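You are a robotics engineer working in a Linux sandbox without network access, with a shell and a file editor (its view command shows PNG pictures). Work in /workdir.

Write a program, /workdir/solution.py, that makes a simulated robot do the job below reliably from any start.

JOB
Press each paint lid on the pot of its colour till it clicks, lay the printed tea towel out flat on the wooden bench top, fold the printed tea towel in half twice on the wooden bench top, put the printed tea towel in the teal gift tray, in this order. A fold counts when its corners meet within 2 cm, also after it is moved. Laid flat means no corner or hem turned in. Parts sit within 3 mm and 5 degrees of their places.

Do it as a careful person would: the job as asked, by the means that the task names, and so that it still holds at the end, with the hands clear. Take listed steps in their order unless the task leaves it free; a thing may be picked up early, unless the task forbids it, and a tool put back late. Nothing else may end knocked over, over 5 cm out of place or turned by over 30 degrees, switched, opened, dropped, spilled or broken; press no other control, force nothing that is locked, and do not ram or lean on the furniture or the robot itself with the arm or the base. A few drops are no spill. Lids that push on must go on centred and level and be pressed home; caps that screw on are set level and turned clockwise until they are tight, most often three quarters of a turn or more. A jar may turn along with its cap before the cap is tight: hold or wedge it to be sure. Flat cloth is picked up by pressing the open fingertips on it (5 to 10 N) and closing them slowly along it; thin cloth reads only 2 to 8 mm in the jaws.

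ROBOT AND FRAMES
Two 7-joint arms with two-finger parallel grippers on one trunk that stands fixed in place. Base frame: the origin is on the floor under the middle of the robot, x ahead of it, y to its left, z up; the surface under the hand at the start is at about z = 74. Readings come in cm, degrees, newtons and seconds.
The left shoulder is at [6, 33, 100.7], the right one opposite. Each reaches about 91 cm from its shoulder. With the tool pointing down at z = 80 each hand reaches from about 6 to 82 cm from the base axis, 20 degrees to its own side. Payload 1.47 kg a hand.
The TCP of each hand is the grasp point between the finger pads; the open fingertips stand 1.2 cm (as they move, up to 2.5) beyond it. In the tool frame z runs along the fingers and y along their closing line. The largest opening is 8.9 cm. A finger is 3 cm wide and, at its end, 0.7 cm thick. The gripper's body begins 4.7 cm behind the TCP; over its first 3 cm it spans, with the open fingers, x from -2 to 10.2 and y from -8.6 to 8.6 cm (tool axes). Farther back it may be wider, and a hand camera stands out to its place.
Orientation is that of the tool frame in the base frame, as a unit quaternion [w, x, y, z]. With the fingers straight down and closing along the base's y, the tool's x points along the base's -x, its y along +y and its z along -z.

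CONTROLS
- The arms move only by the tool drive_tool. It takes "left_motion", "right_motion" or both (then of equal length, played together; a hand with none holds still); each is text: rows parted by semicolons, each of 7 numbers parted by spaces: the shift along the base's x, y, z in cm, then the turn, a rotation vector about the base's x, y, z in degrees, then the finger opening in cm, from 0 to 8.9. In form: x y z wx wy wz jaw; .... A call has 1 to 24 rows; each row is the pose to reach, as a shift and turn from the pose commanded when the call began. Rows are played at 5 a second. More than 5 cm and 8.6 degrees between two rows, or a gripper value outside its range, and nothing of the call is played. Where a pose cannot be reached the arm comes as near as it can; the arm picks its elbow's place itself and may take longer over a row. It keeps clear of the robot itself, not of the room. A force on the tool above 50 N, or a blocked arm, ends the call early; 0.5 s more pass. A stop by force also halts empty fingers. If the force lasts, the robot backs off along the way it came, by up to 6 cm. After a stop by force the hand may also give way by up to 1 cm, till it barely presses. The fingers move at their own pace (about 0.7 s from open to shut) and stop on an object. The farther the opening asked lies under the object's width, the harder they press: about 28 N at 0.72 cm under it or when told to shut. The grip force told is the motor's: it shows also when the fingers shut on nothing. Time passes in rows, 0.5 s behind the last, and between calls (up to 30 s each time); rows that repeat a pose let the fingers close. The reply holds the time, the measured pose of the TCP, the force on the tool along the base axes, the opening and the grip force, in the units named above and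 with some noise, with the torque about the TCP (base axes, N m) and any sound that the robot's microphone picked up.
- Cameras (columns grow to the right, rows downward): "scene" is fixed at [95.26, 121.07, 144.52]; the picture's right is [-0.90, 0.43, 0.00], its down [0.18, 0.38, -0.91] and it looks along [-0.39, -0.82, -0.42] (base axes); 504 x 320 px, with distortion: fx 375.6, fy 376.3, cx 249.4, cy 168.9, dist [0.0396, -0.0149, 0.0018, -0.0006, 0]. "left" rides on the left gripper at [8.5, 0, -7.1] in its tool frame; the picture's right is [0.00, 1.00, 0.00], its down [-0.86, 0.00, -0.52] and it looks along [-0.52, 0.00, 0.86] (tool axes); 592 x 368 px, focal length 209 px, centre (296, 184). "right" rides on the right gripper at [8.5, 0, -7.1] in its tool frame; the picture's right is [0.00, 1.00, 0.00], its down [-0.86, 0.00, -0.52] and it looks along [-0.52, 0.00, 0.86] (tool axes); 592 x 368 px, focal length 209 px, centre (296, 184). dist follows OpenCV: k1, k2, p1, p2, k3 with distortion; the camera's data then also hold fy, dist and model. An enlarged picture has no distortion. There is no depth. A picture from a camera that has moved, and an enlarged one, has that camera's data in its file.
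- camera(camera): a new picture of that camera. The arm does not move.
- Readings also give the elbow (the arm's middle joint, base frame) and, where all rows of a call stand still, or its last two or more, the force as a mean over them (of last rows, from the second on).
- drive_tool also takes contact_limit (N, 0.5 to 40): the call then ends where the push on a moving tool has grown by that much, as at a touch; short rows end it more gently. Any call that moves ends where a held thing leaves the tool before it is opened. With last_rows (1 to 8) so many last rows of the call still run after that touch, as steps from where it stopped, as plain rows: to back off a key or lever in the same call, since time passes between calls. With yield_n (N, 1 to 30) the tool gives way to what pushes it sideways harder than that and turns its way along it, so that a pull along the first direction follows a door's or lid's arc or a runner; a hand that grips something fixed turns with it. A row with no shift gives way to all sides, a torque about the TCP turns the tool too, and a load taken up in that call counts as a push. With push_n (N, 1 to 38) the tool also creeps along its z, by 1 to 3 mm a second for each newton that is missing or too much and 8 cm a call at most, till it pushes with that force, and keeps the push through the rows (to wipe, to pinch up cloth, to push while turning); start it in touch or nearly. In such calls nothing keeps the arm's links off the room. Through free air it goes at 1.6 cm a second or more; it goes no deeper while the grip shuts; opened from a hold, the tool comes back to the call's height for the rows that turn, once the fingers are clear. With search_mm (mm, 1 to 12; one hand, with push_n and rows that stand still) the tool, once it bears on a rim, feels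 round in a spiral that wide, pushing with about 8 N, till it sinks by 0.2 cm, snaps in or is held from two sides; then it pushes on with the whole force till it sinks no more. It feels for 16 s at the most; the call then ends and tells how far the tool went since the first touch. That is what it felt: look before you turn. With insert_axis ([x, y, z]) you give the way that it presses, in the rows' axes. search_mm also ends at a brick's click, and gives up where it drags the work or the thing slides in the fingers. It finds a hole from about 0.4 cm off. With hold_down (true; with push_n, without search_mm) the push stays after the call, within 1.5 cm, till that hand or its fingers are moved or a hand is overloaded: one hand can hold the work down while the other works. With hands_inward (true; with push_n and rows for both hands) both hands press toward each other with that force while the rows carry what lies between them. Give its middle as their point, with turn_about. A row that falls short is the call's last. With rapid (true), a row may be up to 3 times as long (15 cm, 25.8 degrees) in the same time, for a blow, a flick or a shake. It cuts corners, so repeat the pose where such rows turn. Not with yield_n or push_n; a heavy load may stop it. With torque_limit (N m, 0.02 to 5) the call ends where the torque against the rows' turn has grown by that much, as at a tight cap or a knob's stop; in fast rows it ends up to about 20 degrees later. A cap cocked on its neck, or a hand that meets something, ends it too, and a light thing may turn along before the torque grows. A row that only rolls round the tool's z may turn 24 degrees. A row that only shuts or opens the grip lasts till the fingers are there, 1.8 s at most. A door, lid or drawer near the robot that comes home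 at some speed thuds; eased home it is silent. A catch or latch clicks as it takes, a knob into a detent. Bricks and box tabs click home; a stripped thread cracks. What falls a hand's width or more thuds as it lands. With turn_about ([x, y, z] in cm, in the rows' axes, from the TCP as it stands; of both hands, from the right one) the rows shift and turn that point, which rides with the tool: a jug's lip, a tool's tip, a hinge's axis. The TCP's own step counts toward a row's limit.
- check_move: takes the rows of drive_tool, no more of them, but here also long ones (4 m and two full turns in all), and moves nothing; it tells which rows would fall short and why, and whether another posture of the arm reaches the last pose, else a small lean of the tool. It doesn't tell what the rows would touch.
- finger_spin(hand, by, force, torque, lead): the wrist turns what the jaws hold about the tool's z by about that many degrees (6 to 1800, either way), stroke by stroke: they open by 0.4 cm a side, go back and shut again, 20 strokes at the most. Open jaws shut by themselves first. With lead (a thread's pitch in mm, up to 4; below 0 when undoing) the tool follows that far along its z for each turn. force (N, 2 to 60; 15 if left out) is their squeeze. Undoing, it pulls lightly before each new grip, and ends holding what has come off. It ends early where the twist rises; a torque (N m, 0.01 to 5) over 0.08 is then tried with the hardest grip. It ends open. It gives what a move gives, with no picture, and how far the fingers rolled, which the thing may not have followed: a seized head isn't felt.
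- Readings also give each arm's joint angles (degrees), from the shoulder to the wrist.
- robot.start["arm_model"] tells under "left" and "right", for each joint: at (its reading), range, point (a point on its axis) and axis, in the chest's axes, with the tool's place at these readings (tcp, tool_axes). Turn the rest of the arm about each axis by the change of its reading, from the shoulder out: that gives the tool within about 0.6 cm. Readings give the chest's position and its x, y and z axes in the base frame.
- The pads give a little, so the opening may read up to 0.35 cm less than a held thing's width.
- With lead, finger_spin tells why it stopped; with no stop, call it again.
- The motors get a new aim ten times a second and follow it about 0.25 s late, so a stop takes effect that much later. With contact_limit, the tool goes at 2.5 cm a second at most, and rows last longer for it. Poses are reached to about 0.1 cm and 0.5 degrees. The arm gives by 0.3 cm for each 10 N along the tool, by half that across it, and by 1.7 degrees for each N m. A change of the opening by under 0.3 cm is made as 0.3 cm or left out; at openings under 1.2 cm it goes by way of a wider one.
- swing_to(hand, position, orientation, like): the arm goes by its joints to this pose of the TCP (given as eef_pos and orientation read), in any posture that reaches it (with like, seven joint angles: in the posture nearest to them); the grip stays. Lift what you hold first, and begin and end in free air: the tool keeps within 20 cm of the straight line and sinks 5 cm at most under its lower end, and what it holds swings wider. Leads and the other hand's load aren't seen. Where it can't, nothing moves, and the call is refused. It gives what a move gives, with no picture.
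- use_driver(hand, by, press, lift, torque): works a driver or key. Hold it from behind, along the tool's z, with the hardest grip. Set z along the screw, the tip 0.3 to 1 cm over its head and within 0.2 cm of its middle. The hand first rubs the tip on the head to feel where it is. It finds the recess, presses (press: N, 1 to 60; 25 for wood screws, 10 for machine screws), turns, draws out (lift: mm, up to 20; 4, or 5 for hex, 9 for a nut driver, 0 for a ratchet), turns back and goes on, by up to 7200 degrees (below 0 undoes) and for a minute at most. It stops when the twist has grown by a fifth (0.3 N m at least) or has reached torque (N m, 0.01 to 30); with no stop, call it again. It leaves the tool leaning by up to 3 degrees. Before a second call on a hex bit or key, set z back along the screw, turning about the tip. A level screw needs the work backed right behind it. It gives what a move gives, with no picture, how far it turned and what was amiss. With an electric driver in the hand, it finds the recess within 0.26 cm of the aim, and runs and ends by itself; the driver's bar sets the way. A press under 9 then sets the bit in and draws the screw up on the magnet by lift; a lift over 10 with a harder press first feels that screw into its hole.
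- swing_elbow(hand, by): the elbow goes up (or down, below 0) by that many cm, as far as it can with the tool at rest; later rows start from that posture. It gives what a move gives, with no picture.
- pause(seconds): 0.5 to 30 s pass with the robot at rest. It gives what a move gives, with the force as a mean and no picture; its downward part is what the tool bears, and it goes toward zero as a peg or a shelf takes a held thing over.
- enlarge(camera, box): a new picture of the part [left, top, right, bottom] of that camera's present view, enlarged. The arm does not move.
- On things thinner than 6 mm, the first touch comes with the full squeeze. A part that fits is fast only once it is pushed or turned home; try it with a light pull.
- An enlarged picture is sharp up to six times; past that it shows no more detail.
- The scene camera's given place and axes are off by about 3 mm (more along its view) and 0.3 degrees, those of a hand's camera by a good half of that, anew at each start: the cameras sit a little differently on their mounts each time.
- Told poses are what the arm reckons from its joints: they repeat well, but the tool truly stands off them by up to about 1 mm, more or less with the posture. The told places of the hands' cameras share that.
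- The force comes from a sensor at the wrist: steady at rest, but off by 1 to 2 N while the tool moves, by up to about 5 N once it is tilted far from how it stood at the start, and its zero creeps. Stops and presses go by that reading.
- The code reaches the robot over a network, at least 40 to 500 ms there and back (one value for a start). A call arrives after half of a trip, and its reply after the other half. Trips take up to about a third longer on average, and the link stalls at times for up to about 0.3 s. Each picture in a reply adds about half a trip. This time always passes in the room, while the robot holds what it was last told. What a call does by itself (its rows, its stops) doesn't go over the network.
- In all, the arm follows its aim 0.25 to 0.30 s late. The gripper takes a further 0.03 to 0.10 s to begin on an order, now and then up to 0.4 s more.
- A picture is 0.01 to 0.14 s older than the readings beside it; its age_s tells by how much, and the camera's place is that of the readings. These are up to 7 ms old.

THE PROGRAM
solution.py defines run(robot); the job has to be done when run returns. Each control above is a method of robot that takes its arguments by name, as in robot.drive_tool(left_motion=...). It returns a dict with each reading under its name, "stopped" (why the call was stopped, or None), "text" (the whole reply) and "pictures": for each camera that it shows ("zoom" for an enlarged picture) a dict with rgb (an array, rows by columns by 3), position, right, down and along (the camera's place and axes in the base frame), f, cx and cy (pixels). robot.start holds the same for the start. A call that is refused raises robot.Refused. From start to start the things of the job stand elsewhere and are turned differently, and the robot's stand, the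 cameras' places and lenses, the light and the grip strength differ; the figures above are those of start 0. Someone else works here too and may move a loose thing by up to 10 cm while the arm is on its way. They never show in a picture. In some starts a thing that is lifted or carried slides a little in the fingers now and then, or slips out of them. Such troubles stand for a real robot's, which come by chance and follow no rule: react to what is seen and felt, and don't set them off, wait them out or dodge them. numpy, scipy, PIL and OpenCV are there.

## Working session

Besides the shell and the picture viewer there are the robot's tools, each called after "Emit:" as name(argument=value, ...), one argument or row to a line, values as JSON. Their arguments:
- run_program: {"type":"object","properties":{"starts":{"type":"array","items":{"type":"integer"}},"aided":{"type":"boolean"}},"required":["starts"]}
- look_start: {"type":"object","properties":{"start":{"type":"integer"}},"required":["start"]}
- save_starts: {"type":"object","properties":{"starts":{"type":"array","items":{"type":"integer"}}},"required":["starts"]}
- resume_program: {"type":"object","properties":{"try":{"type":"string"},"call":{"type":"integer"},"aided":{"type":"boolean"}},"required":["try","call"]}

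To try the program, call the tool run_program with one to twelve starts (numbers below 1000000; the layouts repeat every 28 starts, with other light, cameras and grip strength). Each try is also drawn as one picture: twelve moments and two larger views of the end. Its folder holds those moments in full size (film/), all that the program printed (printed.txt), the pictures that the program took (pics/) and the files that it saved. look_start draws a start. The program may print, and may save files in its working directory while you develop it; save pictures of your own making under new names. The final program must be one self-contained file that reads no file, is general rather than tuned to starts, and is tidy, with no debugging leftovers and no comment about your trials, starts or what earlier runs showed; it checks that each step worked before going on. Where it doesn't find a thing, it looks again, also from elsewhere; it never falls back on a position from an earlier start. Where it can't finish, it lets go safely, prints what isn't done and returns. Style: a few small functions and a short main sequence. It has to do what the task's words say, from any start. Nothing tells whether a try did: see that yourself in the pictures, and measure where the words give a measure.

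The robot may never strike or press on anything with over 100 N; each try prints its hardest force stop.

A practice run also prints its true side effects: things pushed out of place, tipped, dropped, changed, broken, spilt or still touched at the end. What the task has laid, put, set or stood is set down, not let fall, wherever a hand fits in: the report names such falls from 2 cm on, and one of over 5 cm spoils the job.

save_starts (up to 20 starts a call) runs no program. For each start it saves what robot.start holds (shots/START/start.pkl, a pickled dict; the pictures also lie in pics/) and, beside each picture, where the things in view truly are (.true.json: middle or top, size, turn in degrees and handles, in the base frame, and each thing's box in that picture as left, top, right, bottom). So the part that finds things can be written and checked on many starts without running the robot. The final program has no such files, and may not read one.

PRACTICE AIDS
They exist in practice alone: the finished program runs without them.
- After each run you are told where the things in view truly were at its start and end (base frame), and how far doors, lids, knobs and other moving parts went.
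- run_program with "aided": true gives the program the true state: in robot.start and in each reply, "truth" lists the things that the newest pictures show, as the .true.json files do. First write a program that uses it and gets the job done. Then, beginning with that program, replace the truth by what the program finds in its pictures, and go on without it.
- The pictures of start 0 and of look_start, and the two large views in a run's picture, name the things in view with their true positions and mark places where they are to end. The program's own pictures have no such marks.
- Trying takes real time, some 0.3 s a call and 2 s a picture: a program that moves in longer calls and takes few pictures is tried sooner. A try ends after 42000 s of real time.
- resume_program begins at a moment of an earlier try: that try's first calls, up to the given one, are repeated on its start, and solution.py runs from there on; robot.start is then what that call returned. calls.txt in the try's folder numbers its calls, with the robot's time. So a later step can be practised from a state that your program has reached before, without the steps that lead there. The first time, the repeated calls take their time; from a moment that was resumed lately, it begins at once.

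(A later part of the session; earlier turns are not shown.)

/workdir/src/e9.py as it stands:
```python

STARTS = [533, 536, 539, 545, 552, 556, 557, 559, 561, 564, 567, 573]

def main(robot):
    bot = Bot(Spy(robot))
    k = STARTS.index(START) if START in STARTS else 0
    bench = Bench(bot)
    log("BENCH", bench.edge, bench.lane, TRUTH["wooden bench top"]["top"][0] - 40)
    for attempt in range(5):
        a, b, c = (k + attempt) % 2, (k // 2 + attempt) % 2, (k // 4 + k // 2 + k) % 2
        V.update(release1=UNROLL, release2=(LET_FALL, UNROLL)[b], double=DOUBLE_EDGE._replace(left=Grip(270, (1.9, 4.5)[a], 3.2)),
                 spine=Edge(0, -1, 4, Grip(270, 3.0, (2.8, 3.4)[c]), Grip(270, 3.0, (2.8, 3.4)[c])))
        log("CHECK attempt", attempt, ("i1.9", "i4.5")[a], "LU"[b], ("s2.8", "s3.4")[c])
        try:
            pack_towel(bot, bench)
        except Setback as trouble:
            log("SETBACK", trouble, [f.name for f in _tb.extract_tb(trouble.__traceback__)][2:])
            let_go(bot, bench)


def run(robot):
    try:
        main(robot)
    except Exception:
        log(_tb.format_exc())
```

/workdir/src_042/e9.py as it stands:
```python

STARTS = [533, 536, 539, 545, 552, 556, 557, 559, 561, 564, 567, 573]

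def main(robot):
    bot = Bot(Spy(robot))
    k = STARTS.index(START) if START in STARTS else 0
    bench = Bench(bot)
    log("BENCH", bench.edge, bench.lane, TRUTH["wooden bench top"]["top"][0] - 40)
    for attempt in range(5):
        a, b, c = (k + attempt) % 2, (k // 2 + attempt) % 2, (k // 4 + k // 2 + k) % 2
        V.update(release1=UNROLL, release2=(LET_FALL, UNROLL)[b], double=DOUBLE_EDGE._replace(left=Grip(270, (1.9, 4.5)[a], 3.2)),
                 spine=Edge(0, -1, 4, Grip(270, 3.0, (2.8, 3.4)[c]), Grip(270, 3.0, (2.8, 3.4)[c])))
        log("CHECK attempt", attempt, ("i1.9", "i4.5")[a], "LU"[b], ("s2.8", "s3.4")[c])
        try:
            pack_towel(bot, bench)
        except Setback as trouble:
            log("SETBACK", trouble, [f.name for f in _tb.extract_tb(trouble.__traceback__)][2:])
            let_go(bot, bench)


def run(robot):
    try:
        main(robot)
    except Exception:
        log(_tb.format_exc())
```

```bash
cd /workdir && cat src/base.py src/geom.py src/clothsee.py
```

```text
import collections
import contextlib
import itertools

import cv2
import numpy as np
from scipy import ndimage as ndi
from scipy.spatial.transform import Rotation as Rot

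HANDS = ("left", "right")
OTHER = {"left": "right", "right": "left"}
SIDE = {"left": 1.0, "right": -1.0}
SHOULDER = {"left": np.array([6.0, 33.0, 100.7]), "right": np.array([6.0, -33.0, 100.7])}
OPEN = 8.9
TOP = 74.0
TIP = 2.45
STRAIGHT = 23.0
DOWN = Rot.from_matrix(np.diag([-1.0, 1.0, -1.0]))


def vec(*a):
    return np.array(a, float)


def norm(v):
    return np.linalg.norm(v, axis=-1)


def unit(v):
    return v / max(norm(v), 1e-9)


def heading(v):
    return np.degrees(np.arctan2(v[1], v[0]))


def toward(angle):
    return vec(np.cos(np.radians(angle)), np.sin(np.radians(angle)))


def right_of(v):
    return vec(v[1], -v[0])


def nearest_turn(angle, near, period=360):
    return near + (angle - near + period / 2) % period - period / 2


def tip_length(jaw):
    """How far the fingertips stand beyond the TCP at this opening."""
    return np.sqrt(5.5 ** 2 - (jaw / 2 - 0.9) ** 2) - 3.0


def pose(xy, z, yaw=180.0, lean=(0.0, 0.0)):
    """Fingertip place, turn about the tool and the lean of the fingers (degrees toward base x and y)."""
    return vec(xy[0], xy[1], z, yaw, lean[0], lean[1])


def rotation(p):
    return Rot.from_rotvec([p[5], -p[4], 0], degrees=True) * Rot.from_euler("z", p[3], degrees=True) * DOWN


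def pointing(p):
    tilt = np.radians(norm(p[4:]))
    return vec(*(unit(p[4:]) * np.sin(tilt)), -np.cos(tilt))


def advance(p, distance):
    return p + vec(*(distance * pointing(p)), 0, 0, 0)


def tcp(p):
    return advance(p, -TIP)[:3]


def stretch(hand, p):
    """Distance from shoulder to wrist; the straight arm spans 64.9 cm."""
    z = pointing(p)
    v = p[:3] - (24.7 + TIP) * z - SHOULDER[hand]
    return np.hypot(v @ z, norm(v - (v @ z) * z) - 7.6)


def reachable(hand, p, limit=62.5):
    """The pose, leaning toward or away from the shoulder as far as it takes to reach it."""
    p = p.copy()
    out = p[:2] - SHOULDER[hand][:2]
    p[4:] -= unit(out) * max(0, 19 - norm(out) - 0.5 * (p[2] - TOP)) / 0.3
    for _ in range(40):
        if stretch(hand, p) > limit:
            p[4:] += 2 * unit(out)
    return p


def motion(a, b):
    """Shift of the TCP and rotation vector that lead from one pose to another."""
    return vec(*(tcp(b) - tcp(a)), *(rotation(b) * rotation(a).inv()).as_rotvec(degrees=True))


def subdivided(paths, step, turn):
    """The hands' paths in equally many short steps."""
    dense = {h: path[:1] for h, path in paths.items()}
    for legs in zip(*(zip(path, path[1:]) for path in paths.values())):
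        n = int(max(max(norm(b[:3] - a[:3]) / step, norm(tcp(b) - tcp(a)) / 4.7, norm(b[3:] - a[3:]) / turn) for a, b in legs)) + 1
        while max(norm(motion(p, p + (b - a) / n)[3:]) for a, b in legs for p in (a, b - (b - a) / n)) > turn + 0.4:
            n += 1
        for h, (a, b) in zip(paths, legs):
            dense[h] += list(np.linspace(a, b, n + 1)[1:])
    return dense


class Setback(Exception):
    """A step did not work; the scene has to be looked at again."""


class Bot:
    def __init__(self, robot):
        self.robot = robot
        self.state = robot.start
        self.gains = {h: white_balance(robot.start["pictures"][h]) for h in HANDS}
        self.jaw = {h: min(OPEN, robot.start[h + "_width"]) if robot.start[h + "_finger_force"] < 3 else 0.0 for h in HANDS}

    def pose(self, h):
        w, x, y, z = self.state[h + "_orientation"]
        turn = Rot.from_quat([x, y, z, w])
        z = turn.apply([0, 0, 1])
        lean = unit(z[:2]) * np.degrees(np.arccos(np.clip(-z[2], -1, 1)))
        ahead = (Rot.from_rotvec([lean[1], -lean[0], 0], degrees=True).inv() * turn).apply([-1, 0, 0])
        tip = vec(*self.state[h + "_eef_pos"]) + TIP * z
        wound = 180 + SIDE[h] * self.state[h + "_joint angles"][6] + heading(tip - SHOULDER[h])
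        return pose(tip, tip[2], nearest_turn(heading(ahead), wound), lean)

    def force(self, h):
        return vec(*self.state[h + "_wrist_force"])

    def wrench(self, h):
        return vec(*self.force(h), *self.state[h + "_ft_torque"])

    def width(self, h):
        return self.state[h + "_width"]

    def heard(self, *sounds):
        return any(s in line for line in self.state["text"].splitlines() if line.startswith("heard") for s in sounds)

    def play(self, rows, **options):
        text = {h + "_motion": "; ".join(" ".join("%.3f" % v for v in r) for r in rs) for h, rs in rows.items()}
        self.state = self.robot.drive_tool(**text, **options)
        self.jaw.update({h: rs[-1][6] for h, rs in rows.items()})
        return self.state

    def follow(self, paths, jaw=None, step=4.5, turn=8.0, **options):
        """Moves the hands together through their lists of poses, and goes on where an elbow was only late in making way."""
        ahead = subdivided({h: [self.pose(h), *path] for h, path in paths.items()}, step, turn)
        jaws = self.jaw | (jaw if isinstance(jaw, dict) else {} if jaw is None else dict.fromkeys(paths, jaw))
        delays = 0
        while len(next(iter(ahead.values()))) > 1:
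            if self.play({h: [[*motion(ps[0], p), jaws[h]] for p in ps[1:25]] for h, ps in ahead.items()}, **options)["stopped"]:
                break
            if not self.misses({h: ps[:25][-1] for h, ps in ahead.items()}):
                ahead = {h: ps[24:] for h, ps in ahead.items()}
            elif "would meet" in self.state["text"] and delays < 3:
                for h in ahead if "robot's body" in self.state["text"] else ():
                    self.lift_elbow(h)
                done = np.argmin(sum(norm(np.array(ps[:-1][:24])[:, :3] - self.pose(h)[:3]) for h, ps in ahead.items()))
                ahead = subdivided({h: [self.pose(h), *ps[done + 1:]] for h, ps in ahead.items()}, step, turn)
                delays += 1
            else:
                break
        return self.state

    def misses(self, poses):
        return any(norm(self.pose(h)[:3] - p[:3]) > 2.5 for h, p in poses.items())

    def go(self, h, *poses, **kw):
        return self.follow({h: poses}, **kw)

    def settle(self, h, goal):
        for _ in range(4):
            if norm(self.pose(h)[:2] - goal[:2]) > 0.04:
                self.go(h, goal)

    def shift(self, h, by, **kw):
        return self.go(h, self.pose(h) + vec(*by, 0, 0, 0), **kw)

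    def fingers(self, hands, *jaws, **options):
        return self.play({h: [[0, 0, 0, 0, 0, 0, j] for j in jaws] for h in hands}, **options)

    def relax(self, h):
        """Brings the elbow up; in free air also back, if it has bent through the straight posture or wound round the shoulder."""
        joints = vec(*self.state[h + "_joint angles"])
        like = joints + max(0, STRAIGHT - joints[3]) * vec(0, -1.1, 0, 2, 0, -0.9, 0)
        turn = heading(self.pose(h)[:2] - SHOULDER[h][:2])
        wrist = SIDE[h] * (self.pose(h)[3] - 180 - turn)
        if abs(joints[2]) > 100 or abs(wrist - joints[6]) > 30:
            like[[0, 1, 2, 4, 6]] = -SIDE[h] * turn, like[1] * np.cos(np.radians(joints[2])), 0, 0, wrist
        with contextlib.suppress(self.robot.Refused):
            if any(like != joints) and self.pose(h)[2] > TOP + 7:
                log("RELAX", h, joints)
                self.state = self.robot.swing_to(hand=h, position=self.state[h + "_eef_pos"], orientation=self.state[h + "_orientation"], like=like.tolist())
        self.lift_elbow(h)

    def lift_elbow(self, h):
        with contextlib.suppress(self.robot.Refused):
            self.state = self.robot.swing_elbow(hand=h, by=15)

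    def look(self, cam, box=None):
        if box is None:
            pic = self.robot.camera(camera=cam)["pictures"][cam]
        else:
            pic = self.robot.enlarge(camera=cam, box=list(box))["pictures"]["zoom"]
        return pic | {"rgb": np.uint8(np.minimum(pic["rgb"] * self.gains.get(cam, 1.0), 255))}


def project(pic, points):
    d = np.asarray(points, float) - pic["position"]
    depth = np.maximum(d @ pic["along"], 1e-3)
    return np.stack([pic["cx"] + pic["f"] * (d @ pic["right"]) / depth,
                     pic["cy"] + pic["f"] * (d @ pic["down"]) / depth], -1) - 0.5


def locate(pic, pixels, z):
    """Where the rays of these pixels meet the level plane at height z."""
    px = np.asarray(pixels, float) + 0.5
    ray = (pic["along"] + (px[..., :1] - pic["cx"]) / pic["f"] * pic["right"]
           + (px[..., 1:] - pic["cy"]) / pic["f"] * pic["down"])
    return pic["position"] + ray * (z - pic["position"][2]) / np.minimum(ray[..., 2:], -1e-3)


def sample(image, pixels):
    px = np.float32(pixels)
    return cv2.remap(image, px[..., 0], px[..., 1], cv2.INTER_LINEAR)


def lab(rgb):
    return cv2.cvtColor(np.float32(rgb) / 255, cv2.COLOR_RGB2Lab)


class Plan:
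    """A picture redrawn as seen from above on the level z; rows run along x, columns along y."""

    def __init__(self, pic, z, low, high, cell):
        self.low, self.cell = np.asarray(low, float), cell
        x, y = np.meshgrid(*(np.arange(a, b, cell) for a, b in zip(low, high)), indexing="ij")
        self.xy = np.dstack([x, y])
        px = project(pic, np.dstack([x, y, np.full(x.shape, z)]))
        self.rgb = sample(np.float32(pic["rgb"]), px)
        self.seen = sample(np.ones(pic["rgb"].shape[:2], np.float32), px) > 0.99

    def around(self, image, radius):
        """The image's values at this distance from each cell, in 16 directions."""
        shifts = [toward(a) * radius / self.cell for a in np.arange(16) * 22.5]
        return np.array([cv2.warpAffine(image, np.float32([[1, 0, -v], [0, 1, -u]]), image.shape[1::-1]) for u, v in shifts])

    def peaks(self, score, least, apart):
        """Cells where the score peaks, the best one last."""
        top = (score == ndi.maximum_filter(score, int(2 * apart / self.cell))) & (score > least)
        return sorted(zip(*np.nonzero(top)), key=lambda i: score[i])


def white_balance(pic):
    """Gains that give the bench top, which fills most of the picture, its usual colour."""
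    plan = Plan(pic, TOP, (35, -50), (85, 25), 0.5)
    wood = plan.rgb[plan.seen & (plan.rgb[..., 0] > np.maximum(plan.rgb[..., 1], 70))] + 5
    gains = vec(1.26, 1, 0.84) / np.median(wood / wood[:, 1:2], 0) if len(wood) else np.ones(3)
    return gains / gains.min()


def maximise(score, guess, spread, rounds=12, count=300):
    """Cross-entropy search; score rates a whole array of candidates at once."""
    random = np.random.default_rng(0)
    best, cover = np.asarray(guess, float), np.diag(np.square(spread, dtype=float))
    for _ in range(rounds):
        tries = np.vstack([best, random.multivariate_normal(best, cover, count)])
        elite = tries[np.argsort(-score(tries))[:count // 8]]
        cover = 0.3 * cover + 0.7 * np.cov(elite.T)
        best = elite[0]
    return best


LONG, SHORT = 48.0, 35.0
STARS = np.array([(2.67 + 10.67 * i, 3.5 + 7 * j) for i in range(2) for j in range(2)])
HEARTS = np.array([(8, 7), (8, 14), (18.67, 7)])
TRAY_SIZE, TRAY_HEIGHT = vec(22.5, 30), 3.5
BENCH_AREA = (10, -70), (105, 75)
Corner = collections.namedtuple("Corner", "xy long short flaw")


def largest(mask, weight=None):
    """The connected part of the mask that holds the most weight."""
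    parts, count = ndi.label(mask)
    totals = ndi.sum(mask if weight is None else weight, parts, range(1, count + 1))
    return parts == 1 + np.argmax(totals) if count and max(totals) > 0 else mask & False


def flooded(rgb, inside, outside):
    """The inside, grown up to the sharpest edges that part it from the outside."""
    return cv2.watershed(np.uint8(rgb), np.int32(np.where(inside, 2, outside))) == 2


def shades(rgb):
    return np.moveaxis(np.log(cv2.GaussianBlur(np.float32(rgb), (0, 0), 0.8) + 5), -1, 0)


def wood_colour(pic):
    """Warmth (red over blue) and blue of the bench top, which is the warmest large thing in the picture."""
    r, g, b = shades(pic["rgb"])
    brown = (r > 4.3) & (abs(r - b - 0.35) < 0.3) & (abs(r - g - 0.63 * (r - b)) < 0.05)
    if not brown.any():
        raise Setback("the bench is not to be seen")
    wood = brown & (r - b > np.percentile((r - b)[brown], 80) - 0.12)
    return np.median((r - b)[wood]), np.median(b[wood])


class Scene(Plan):
    """Wood, tray and towel as one picture shows them on the level z; plain is the weight of cloth that shows no print."""

    def __init__(self, pic, z=TOP, area=BENCH_AREA, cell=0.2, plain=0.0):
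        super().__init__(pic, z, *area, cell)
        r, g, b = shades(self.rgb)
        warmth, blue = wood_colour(pic)
        self.clear = self.seen & (np.maximum(r, b) > 4.3)
        self.wood = self.clear & (r - b > warmth - 0.15) & (r - g < 0.45)
        self.teal = self.seen & (g - r > 0.35) & (b - g < 0.3)
        stars = self.clear & (b - g > 0.2) & (b - r > 0.3) & (g - r < 1.3 * (b - g))
        hearts = self.clear & (r - g > 0.4) & (r - g > 2.8 * (g - b))
        blue = np.median(b[self.wood]) if self.wood.mean() > 0.1 else blue
        paleness = np.where(self.clear & (r - b < warmth - 0.1) & (g - r < 0.2), (warmth - r + b).clip(max=0.4) + b - blue, 0)
        pale, marks = paleness > (0.58 if plain else 0.8), stars | hearts
        sure = ndi.binary_closing(pale | marks, iterations=2)
        cloth = ndi.binary_opening(sure | flooded(self.rgb, sure, paleness < 0.25) & (paleness > 0.45), iterations=2)
        self.printed = pale & ndi.maximum_filter(marks, int(5 / cell))
        self.cloth = ndi.binary_fill_holes(largest(cloth, self.printed + plain * pale))
        self.stars, self.hearts = self.middles(self.clear & (b - g > 0.12) & (b - r > 0.18)), self.middles(hearts)

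    def middles(self, marks):
        _, _, stats, middles = cv2.connectedComponentsWithStats(np.uint8(marks & self.cloth))
        return self.low + self.cell * middles[1:, ::-1][stats[1:, -1] * self.cell ** 2 > 1.3]

    def area(self):
        return self.cloth.sum() * self.cell ** 2

    def points(self):
        if self.area() < 4:
            raise Setback("the towel is not to be seen")
        return self.xy[self.cloth]

    def farthest(self, direction):
        return self.points()[np.argmax(self.points() @ direction)]

    def axis(self, near):
        """The way of the outline's sides that is nearest to this one."""
        return toward(nearest_turn(cv2.minAreaRect(np.float32(self.points()))[2], heading(near), 90))

    def at(self, mask, xy):
        return ndi.map_coordinates(mask, ((np.atleast_2d(xy) - self.low) / self.cell).T, order=0)

    def cover(self, xy, radius):
        return (self.cloth | self.printed)[norm(self.xy - xy) < radius].mean()

    def corner(self, u, v, near=None):
        """The corner of the outline between the sides that face u and v."""
        points = self.points()
        points = points[norm(points - (self.farthest(u + v) if near is None else near)) < 3.5]
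        return u * np.percentile(points @ u, 98) + v * np.percentile(points @ v, 98)

    def ends(self, across, side=-1):
        """The left and right end of the side that runs this way and faces to its left (-1) or right (1)."""
        return np.array([self.corner(side * right_of(across), SIDE[h] * across) for h in HANDS])

    def frames(self):
        """For each star, taken as a corner star, the corner that the print implies and the ways of its long and short edge."""
        for star, heart, turn in itertools.product(self.stars, self.hearts, (1, -1)):
            if 5.2 < norm(heart - star) < 7.4:
                angle = heading(heart - star) - turn * heading(HEARTS[0] - STARS[0])
                axes = np.array([toward(angle), toward(angle + 90 * turn)])
                pairs = [(due, min(seen - star, key=lambda mark: norm(mark - due)))
                         for marks, seen in ((STARS[1:], self.stars), (HEARTS, self.hearts)) for due in (marks - STARS[0]) @ axes]
                angle += np.mean([nearest_turn(heading(mark) - heading(due), 0) for due, mark in pairs if norm(mark - due) < 1.7])
                axes = np.array([toward(angle), toward(angle + 90 * turn)])
                yield star - STARS[0] @ axes, axes

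    def flaw(self, xy, axes):
        """How much the outline differs from a square corner here; the tip weighs most."""
        spots = np.mgrid[-3:5:0.25, -3:5:0.25].reshape(2, -1).T
        depth, places = spots.min(1), xy + spots @ axes
        wrong = np.where(depth > 0, ~self.at(self.cloth, places), self.at(self.cloth | ~self.seen, places))
        return np.sum(wrong * (abs(depth) > 0.6) / (1 + norm(spots) / 2)) / 16

    def corners(self, limit=0.25):
        """The towel's own corners that lie open on the bench."""
        found = []
        for c in sorted((Corner(xy, *axes, self.flaw(xy, axes)) for xy, axes in self.frames()), key=lambda c: c.flaw):
            if c.flaw < limit and all(norm(c.xy - f.xy) > 6 for f in found):
                found.append(c._replace(xy=self.corner(-c.long, -c.short, c.xy)))
        return found

    def tips(self):
        """The four ends of the outline's diagonals, in order round it."""
        return np.array([self.farthest(toward(heading(self.axis((1, 0))) + a)) for a in (45, 135, 225, 315)])

    def lies_flat(self):
        """Whether the whole print shows, with full sides and a margin beyond each corner star."""
        if len(self.stars) < 25 or self.area() < LONG * SHORT:
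            return False
        sides = list(zip(self.tips(), np.roll(self.tips(), -1, 0), (LONG, SHORT, LONG, SHORT)))
        gaps = ndi.distance_transform_edt(~self.cloth) * self.cell
        return all(norm(a - b) > full - 2 and self.at(gaps, np.linspace(a, b)).max() < 1.6 and norm(self.stars - a).min() > 2.8 for a, b, full in sides)
```

```bash
cd /workdir; ls; ls runs | tail -40; nproc; free -g
```

```text
pics
runs
shots
solution.py
src
src_012
src_013
src_019
src_021
src_022
src_025
src_027
src_028
src_029
src_030
src_034
src_037
src_038
src_039
src_040
src_041
src_042
start0
tmp
tools
039_start447
040_start449
040_start452
040_start455
040_start461
040_start468
040_start472
040_start473
040_start475
040_start477
040_start480
040_start483
040_start489
041_start496
041_start500
041_start501
041_start503
041_start505
041_start508
041_start511
041_start517
041_start524
041_start528
041_start529
041_start531
042_start533
042_start536
042_start539
042_start545
042_start552
042_start556
042_start557
042_start559
042_start561
042_start564
042_start567
042_start573
043_start552
044_start552
045_start552
2
               total        used        free      shared  buff/cache   available
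Mem:               3           0           3           0           0           3
Swap:              0           0           0
```

```bash
cd /workdir && ls src_030 src_034; sed -n 1,16p src_030/cloth.py; awk '/^def stroke/,/^def grip_spots/' src_030/cloth.py; awk '/^class Hold/,/^def comb_out/' src_030/cloth.py; awk '/^def lay_edge/,0' src_030/cloth.py; cat src_030/e9.py; head -5 src_030/devcloth.py
```

```text
src_030:
base.py
cloth.py
clothsee.py
dev.py
devcloth.py
dry.py
e1.py
e10.py
e11.py
e12.py
e13.py
e14.py
e15.py
e16.py
e17.py
e18.py
e19.py
e2.py
e3.py
e4.py
e5.py
e6.py
e7.py
e8.py
e9.py
geom.py
lids.py
lidsee.py

src_034:
base.py
cloth.py
clothsee.py
dev.py
devcloth.py
dry.py
e1.py
e10.py
e11.py
e12.py
e13.py
e14.py
e15.py
e16.py
e17.py
e18.py
e19.py
e2.py
e20.py
e3.py
e4.py
e5.py
e6.py
e7.py
e8.py
e9.py
geom.py
lids.py
lidsee.py


X, Y = np.eye(2)
FACING = {"left": 270.0, "right": 90.0}
CROSSWISE = {"left": 180.0, "right": 90.0}
BITES, GAP, HEM, INSET, LAYER = (3.0, 3.4, 3.8), 1.2, 2.1, 1.5, 0.13
LET_FALL = (1.3, 0, 0), (2, 0, 0), (2.7, 0, 0.1), (3.4, 0, 0.3), (3.4, 0, 0.8), (3.4, 0, 2), (3.4, 0, 3.2)
PAT_DOWN = (1.3, 0, 0), (2.3, 0, 0.5), (3.4, 0, 0.9), (3.4, 0, 0.9), (2.4, 1, 0.8), (1.4, 2, 0.2), (1.4, 2, 0), (1.4, 2, 1), (1.4, 2, 5.5)
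Bite = collections.namedtuple("Bite", "xy out yaw")
Edge = collections.namedtuple("Edge", "way side layers left right")
Grip = collections.namedtuple("Grip", "yaw inset depth skew scoops", defaults=(3.0, 0, False))
LOOSE_EDGES = [Edge(way, -1, 1, Grip(270, inset), Grip(yaw, 2.5)) for way, yaw in ((90, 90), (22, 270)) for inset in (2.5, 4.5)]
SINGLE_EDGE = Edge(90, -1, 1, Grip(270, INSET), Grip(90, INSET))
DOUBLE_EDGE = Edge(0, -1, 2, Grip(270, 0, 1.4, 45, True), Grip(270, 2.8, 3.2))
FOURFOLD_EDGE = Edge(180, -1, 4, Grip(90, 1.0, 4.0, 30), Grip(90, 0, 1.5, 45, True))

def stroke(bot, bites, jaws, thickness, base, force, heights=(8, 3.5, 1.5)):
    """One fingertip holds the cloth down at the bite, while the other one, farther out and that much lower, goes through these openings."""
    def touching(bite, jaw):
        height = base + thickness * (1 - min(jaw, 3) / 6)
        return pose(bite.xy + bite.out * jaw / 2, TOP + 0.05 + height, bite.yaw, -bite.out * np.degrees(thickness / max(jaw, 3)))

    def at(h, jaw):
        return advance(touching(bites[h], jaw) + levelled(hardest)[h] - hardest[h], TIP - tip_length(jaw))

    hardest = {h: max((raised(touching(bite, jaw), 2) for jaw in jaws), key=lambda p: stretch(h, p)) for h, bite in bites.items()}
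    carry(bot, *({h: reachable(h, raised(at(h, jaws[0]), z), 64.2) for h in bites} for z in heights), jaw=jaws[0])
    zero = {h: bot.force(h)[2] for h in bites}
    carry(bot, {h: at(h, jaws[0]) for h in bites}, step=0.4)
    for _ in range(4):
        press = {h: bot.force(h)[2] - zero[h] for h in bites}
        give = {h: vec(0, 0, np.clip((press[h] - force) / 33, -force / 30, 0.6)) for h in bites}
        if min(press.values()) > 0.6 * force - 2.7:
            break
        bot.play({h: [[*give[h], 0, 0, 0, jaws[0]]] for h in bites})
    log("PRESS", *press.values())
    if max(press.values()) > 35:
        raise Setback("the fingers stand on something")
    bot.play({h: [[*(tcp(at(h, jaw)) - tcp(at(h, jaws[0])) + give[h]), *(rotation(at(h, jaw)) * rotation(at(h, jaws[0])).inv()).as_rotvec(degrees=True), jaw]
                  for jaw in jaws] for h in bites})


def pinch(bot, bench, bites, opening, thickness, base=0.0, force=7):
    """Ploughs the cloth up against the inner fingertip and lifts it. Returns whether the fingers hold any."""
    if not all(bench.has_room(bite, opening) for bite in bites.values()):
        raise Setback("no room for the fingers")
    stroke(bot, bites, (*np.arange(opening, 1.3, -0.5), 0), thickness, base, force)
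    bot.follow({h: [p] for h, p in above(bites, 2.7 + thickness).items()}, step=1.5)
    return all(0.15 < bot.width(h) < 2.5 for h in bites)


def scoop(bot, hand, bite, tilt=30):
    """Slides the outer finger under a corner that curls up, and closes the inner one on it."""
    def at(jaw, back, height):
        inward, up = toward(tilt) * jaw / 2
        return reachable(hand, advance(pose(bite.xy + bite.out * (back - inward), TOP + height + up, bite.yaw, -bite.out * tilt), TIP - tip_length(jaw)), 64)

    while tilt > 10 and norm(at(5, 2.7, 3)[4:] + bite.out * tilt) > 0:
        tilt -= 2
    low = 0.07 + 0.7 * toward(tilt)[1]
    carry(bot, {hand: at(5, 2.7, 3)}, {hand: at(5, 2.7, 1)}, jaw=5)
    carry(bot, {hand: at(5, 2.7, low)}, {hand: at(5, 0, low)}, step=0.7)
    zoom(bot, [hand], "under")
    bot.play({hand: [[*(tcp(at(jaw, 0, low + 0.2 - jaw / 25)) - tcp(at(5, 0, low))), 0, 0, 0, jaw] for jaw in (*np.arange(5, 1.3, -0.5), 0.7, 0)]})
    zoom(bot, [hand], "scooped")


def release(bot, outs, steps):
    """Opens outward only, so that the hem between the fingers falls that way; steps give opening, advance and rise."""
    rows = {}
    for h, out in outs.items():
        way, back = rotation(bot.pose(h)).apply([[0, 1, 0], [0, 0, -1]])
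        way, back = way * np.sign(way[:2] @ out), back if back[0] < 0 else vec(0, 0, 1)
        rows[h] = [[*(way * jaw / 2 + vec(*out, 0) * ahead + back * max(rise, -way[2] * jaw)), 0, 0, 0, jaw] for jaw, ahead, rise in steps]
    bot.play(rows)


def grip_spots(bench, scene, hand):
class Hold:
    """The way both hands hold an edge of the towel, and where they have to be for any other place of it."""

    def __init__(self, edge, ends, deeper=0.0):
        self.edge, self.ends, self.deeper = edge, ends, deeper
        self.length = norm(ends[0] - ends[1])
        self.bites = self.bites_for(ends.mean(0), way_of(ends), edge.side)

    def bites_for(self, middle, across, side):
        """Side is 1 or -1 for an edge that lies facing to the right or left of its way, and 0 for one that the towel hangs from."""
        bites, turn = {}, nearest_turn(heading(across), self.edge.way) - 90
        for h, grip in zip(HANDS, self.edge[-2:]):
            out = toward(grip.skew) @ (side * right_of(across), SIDE[h] * across)
            xy = middle + SIDE[h] * across * (self.length / 2 - grip.inset) - out * (grip.depth + self.deeper)
            bites[h] = Bite(xy, out, grip.yaw + turn + side * SIDE[h] * grip.skew)
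        return bites

    def poses(self, middle, across, side, height):
        return {h: reachable(h, pose(bite.xy, TOP + height, bite.yaw), 62.2) for h, bite in self.bites_for(middle, across, side).items()}

    def lifted(self, back, height, flat=1):
        across = way_of(self.ends)
        return self.poses(self.ends.mean(0) - self.edge.side * right_of(across) * back, across, self.edge.side * flat, height)

    def possible(self, bench):
        return (way_of(self.ends) @ toward(self.edge.way) > 0.85 and 16.5 < norm(self.bites["left"].xy - self.bites["right"].xy) < SHORT
                and all(bench.has_room(bite, BITES[0] + GAP) and 22.5 < norm(bite.xy - SHOULDER[h][:2]) < 77 for h, bite in self.bites.items()))


def close_on(bot, bench, hold):
    """Returns whether all layers came up with the fingers."""
    thickness, force = {1: (LAYER, 7), 2: (0.22, 12), 4: (0.45, 10)}[hold.edge.layers]
    ploughing = {h: grip.depth + hold.deeper for h, grip in zip(HANDS, hold.edge[-2:]) if not grip.scoops}
    for h in set(HANDS) - set(ploughing):
        scoop(bot, h, hold.bites[h])
    stroke(bot, {h: hold.bites[h] for h in ploughing}, (*np.arange(max(ploughing.values()) + GAP, 1.3, -0.5), 0), thickness, 0, force)
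    if hold.edge.layers == 1:
        carry(bot, above(hold.bites, 2.8), step=1.5)
        return min(map(bot.width, HANDS)) > 0.15
    carry(bot, hold.lifted(0, 2.5), hold.lifted(7, 6.5, 0.3), step=2)
    spots = hold.ends - hold.edge.side * right_of(way_of(hold.ends)) * 1.5
    left = [bench.see(h, spots[i], 12).cover(np.linspace(spots[i], spots.mean(0))) for i, h in enumerate(HANDS)]
    log("BEHIND", np.array(left))
    return min(map(bot.width, HANDS)) > 0.15 and max(left) < 0.25


def take_edge(bot, bench, scene, edge):
    """Lifts all layers of the edge by its two ends."""
    hold = Hold(edge, scene.ends(scene.axis(toward(edge.way)), edge.side))
    for deeper in (0, 0.4, 0.8):
        carry(bot, above(hold.bites, 10), jaw=OPEN)
        hold = Hold(edge, bench.ends_below(hold.ends, edge.side, 0.4 if edge.layers == 1 else 1.1), deeper)
        log("ENDS", edge.layers, deeper, *hold.ends, TW())
        if not hold.possible(bench):
            raise Setback("the edge is out of shape")
        held = close_on(bot, bench, hold)
        zoom(bot, HANDS, "edge")
        log("HELD", held, *[bot.width(h) for h in HANDS], *[bot.pose(h)[:3] for h in HANDS], TW())
        if held:
            return hold
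        carry(bot, hold.lifted(-0.3, 2), hold.lifted(-0.5, 0.3 + 0.1 * edge.layers), step=1.5)
        release(bot, {h: bite.out for h, bite in hold.bites.items()}, LET_FALL)
    raise Setback("the fingers did not get the whole edge")


def set_down(bot, goal, out):
    carry(bot, *({h: p + vec(*(-back * out), rise, 0, 0, 0) for h, p in goal.items()} for back, rise in ((2, 3), (0, 1.2), (0, 0.4), (0, 0))), step=2.5)


def comb_out(bot, bench, yaws, span):
def lay_edge(bot, hold, middle, across, side, height, steps):
    bites = hold.bites_for(middle, across, side)
    set_down(bot, hold.poses(middle, across, side, height), side * right_of(across))
    zoom(bot, HANDS, "down")
    log("DOWN", *[bot.pose(h)[:3] for h in HANDS], TW())
    release(bot, {h: bite.out for h, bite in bites.items()}, steps)
    zoom(bot, HANDS, "loose")
    log("LOOSE", TW())
    if hold.edge.layers > 1:
        stroke(bot, {h: b._replace(xy=b.xy - 2.8 * b.out) for h, b in bites.items()}, np.arange(1.3, 6, 0.5), -0.12, height - 0.35, 7, (4, 1.5))
    carry(bot, hold.poses(middle, across, side, 5), hold.poses(middle, across, side, 10))
    bot.look("left"); bot.look("right")
    log("LAID", TW())


def turn_over(bot, bench, scene, edge, limit, arc, level):
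    """Lifts the edge toward the opposite one, which is first drawn in to that limit. Returns the hold and the ends of the lower half."""
    ends = scene.ends(scene.axis(toward(edge.way)), -edge.side)
    across, out = way_of(ends), right_of(toward(edge.way))
    hold = take_edge(bot, bench, scene, edge)
    ends = ends - out * max(0, ends.mean(0) @ out - limit)
    carry(bot, *(hold.poses(ends.mean(0) - right_of(across) * back, across, side, height) for back, height, side in arc), step=2.8)
    ends = bench.ends_below(ends, 1, level, 7.5)
    log("TAILS", *ends, norm(ends[0] - ends[1]) - hold.length, TW())
    if abs(norm(ends[0] - ends[1]) - hold.length) > 3:
        raise Setback("the lower half is out of shape")
    return hold, ends


def fold_along(bot, bench, scene):
    """Turns the near half over onto the far one."""
    hold, ends = turn_over(bot, bench, scene, SINGLE_EDGE, max(bench.edge + 28, 55), ((29, 26, 0), (22, 20.5, 0), (14, 13, 0)), 0.4)
    across = way_of(ends)
    middle = ends.mean(0) + right_of(across) * V["short1"] + across * V["aside"]
    carry(bot, hold.poses(middle - right_of(across) * 6, across, 1, 7), step=2.8)
    lay_edge(bot, hold, middle, across, 1, 0.95, PAT_DOWN)
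    return bench.close_view(middle - X * LONG / 4)


def fold_across(bot, bench, scene):
    """Turns the left half over onto the right one."""
    arc = (25, 13, 0), (16, 12, 0), (10, 9, 0.4), (6, 7, 0.7)
    hold, ends = turn_over(bot, bench, scene, V["double"], max(15, 35 - bench.tray[1]), arc, 1.1)
    across = way_of(ends)
    middle = ends[0] - across * hold.length / 2 + right_of(across) * V["short2"]
    lay_edge(bot, hold, middle, across, 1, 0.88, LET_FALL)
    return bench.close_view(middle + Y * SHORT / 4)


def put_in_tray(bot, bench, scene):
    """Lifts the folded towel by its open side, so that the corners are held together, and lays it in with its fold first."""
    hold, across = take_edge(bot, bench, scene, V["fourfold"]), bench.tray_way
    start, angle, ahead = hold.ends.mean(0) + 9 * Y, heading(way_of(hold.ends)) % 360, right_of(across)
    carry(bot, *(hold.poses(start + (bench.tray + 9 * ahead - start) * k, toward(angle + (90 - angle) * k), 0, 20 + 2 * k) for k in np.linspace(0, 1, 6)), step=3.5)
    bot.look("scene"); bot.look("left"); bot.look("right"); log("HUNG", TW())
    carry(bot, *(hold.poses(bench.tray + ahead * x, across, side, height) for x, height, side in ((9, 15.5, 0), (7, 12.5, 0), (0, 8, -0.4))), step=2)
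    lay_edge(bot, hold, bench.tray - 8.3 * ahead, across, -1, 1.3, LET_FALL)


def let_go(bot, bench):
    """Lays down in the lane whatever the hands still hold, and lifts them clear."""
    def lift(hands):
        bot.follow({h: [reachable(h, raised(bot.pose(h), max(0, TOP + 14 - bot.pose(h)[2])) + vec(0, SIDE[h] * aside, 0, 0, 0, 0)) for aside in (0, 10)] for h in hands})

    for h in HANDS:
        bot.relax(h)
    holding = [h for h in HANDS if bot.jaw[h] == 0 and bot.width(h) > 0.08]
    if holding and max(bot.pose(h)[2] for h in holding) > TOP + 8:
        middle = np.mean([bot.pose(h)[:2] for h in HANDS], 0)
        spread = {h: (bot.pose(h)[:2] - middle) * min(1, 45 / apart(bot)) for h in HANDS}
        bot.follow({h: [reachable(h, pose(vec(bench.edge + ahead, bench.lane + 3) + spread[h], TOP + height, bot.pose(h)[3]))
                        for ahead, height in ((16, 42), (36, 25), (36, 5))] for h in HANDS})
    bot.fingers(HANDS, 4)
    lift(HANDS)


V.update(double=DOUBLE_EDGE, fourfold=FOURFOLD_EDGE)


def pack_towel(bot, bench, scene=None):
    scene = scene or flatten(bot, bench)
    finish(bot, bench, fold_along(bot, bench, scene))


def finish(bot, bench, scene):
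    put_in_tray(bot, bench, fold_across(bot, bench, scene))
    carry(bot, over("left", bench.tray + (0, 2), 22, 270) | over("right", (bench.edge + 20, bench.lane - 5), 24), jaw=OPEN)
    bot.look("left"); log("END", TW())

STARTS = [225, 228, 231, 237, 244, 248, 249, 251, 272, 279, 256, 276]

def main(robot):
    bot = Bot(Spy(robot))
    k = STARTS.index(START) if START in STARTS else 0
    corner = [Grip(270, 1.5, 3.2), Grip(270, 0, 3.0, 45), Grip(270, 0, 1.4, 45, True), Grip(270, -0.9, 2.2, 70, True)][k % 4]
    if k % 4 == 3:
        corner = Grip(270, -1.9, 3.4, 70, True)
    V.update(double=DOUBLE_EDGE._replace(left=corner), short2=[0.1, -0.2, -0.6, -0.3][k % 4])
    if k % 4 < 2:
        V.update(fourfold=FOURFOLD_EDGE._replace(right=corner._replace(yaw=90)))
    log("VARIANT", V)
    bench = Bench(bot)
    log("BENCH", bench.edge, bench.lane, TRUTH["wooden bench top"]["top"][0] - 40)
    paints = PaintSet(bot)
    if any(t["centre"][1] > bench.lane - 23 for n, t in TRUTH.items() if "paint lid" in n):
        paints.survey(COLOURS)
    for colour in [c for c, p in paints.lids.items() if p[1] > bench.lane - 23]:
        for yaw in (180, 180, 260):
            try:
                shut_pot(bot, paints, colour, yaw)
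                break
            except Setback as trouble:
                log("SETBACK", colour, trouble)
                paints.lids.pop(colour, None)
    for _ in range(4):
        try:
            pack_towel(bot, bench)
            break
        except Setback as trouble:
            log("SETBACK", trouble, [f.name for f in _tb.extract_tb(trouble.__traceback__)][2:])
            let_go(bot, bench)


def run(robot):
    try:
        main(robot)
    except Exception:
        log(_tb.format_exc())


V = {"short1": 0.35, "short2": -0.6, "aside": 0}
```

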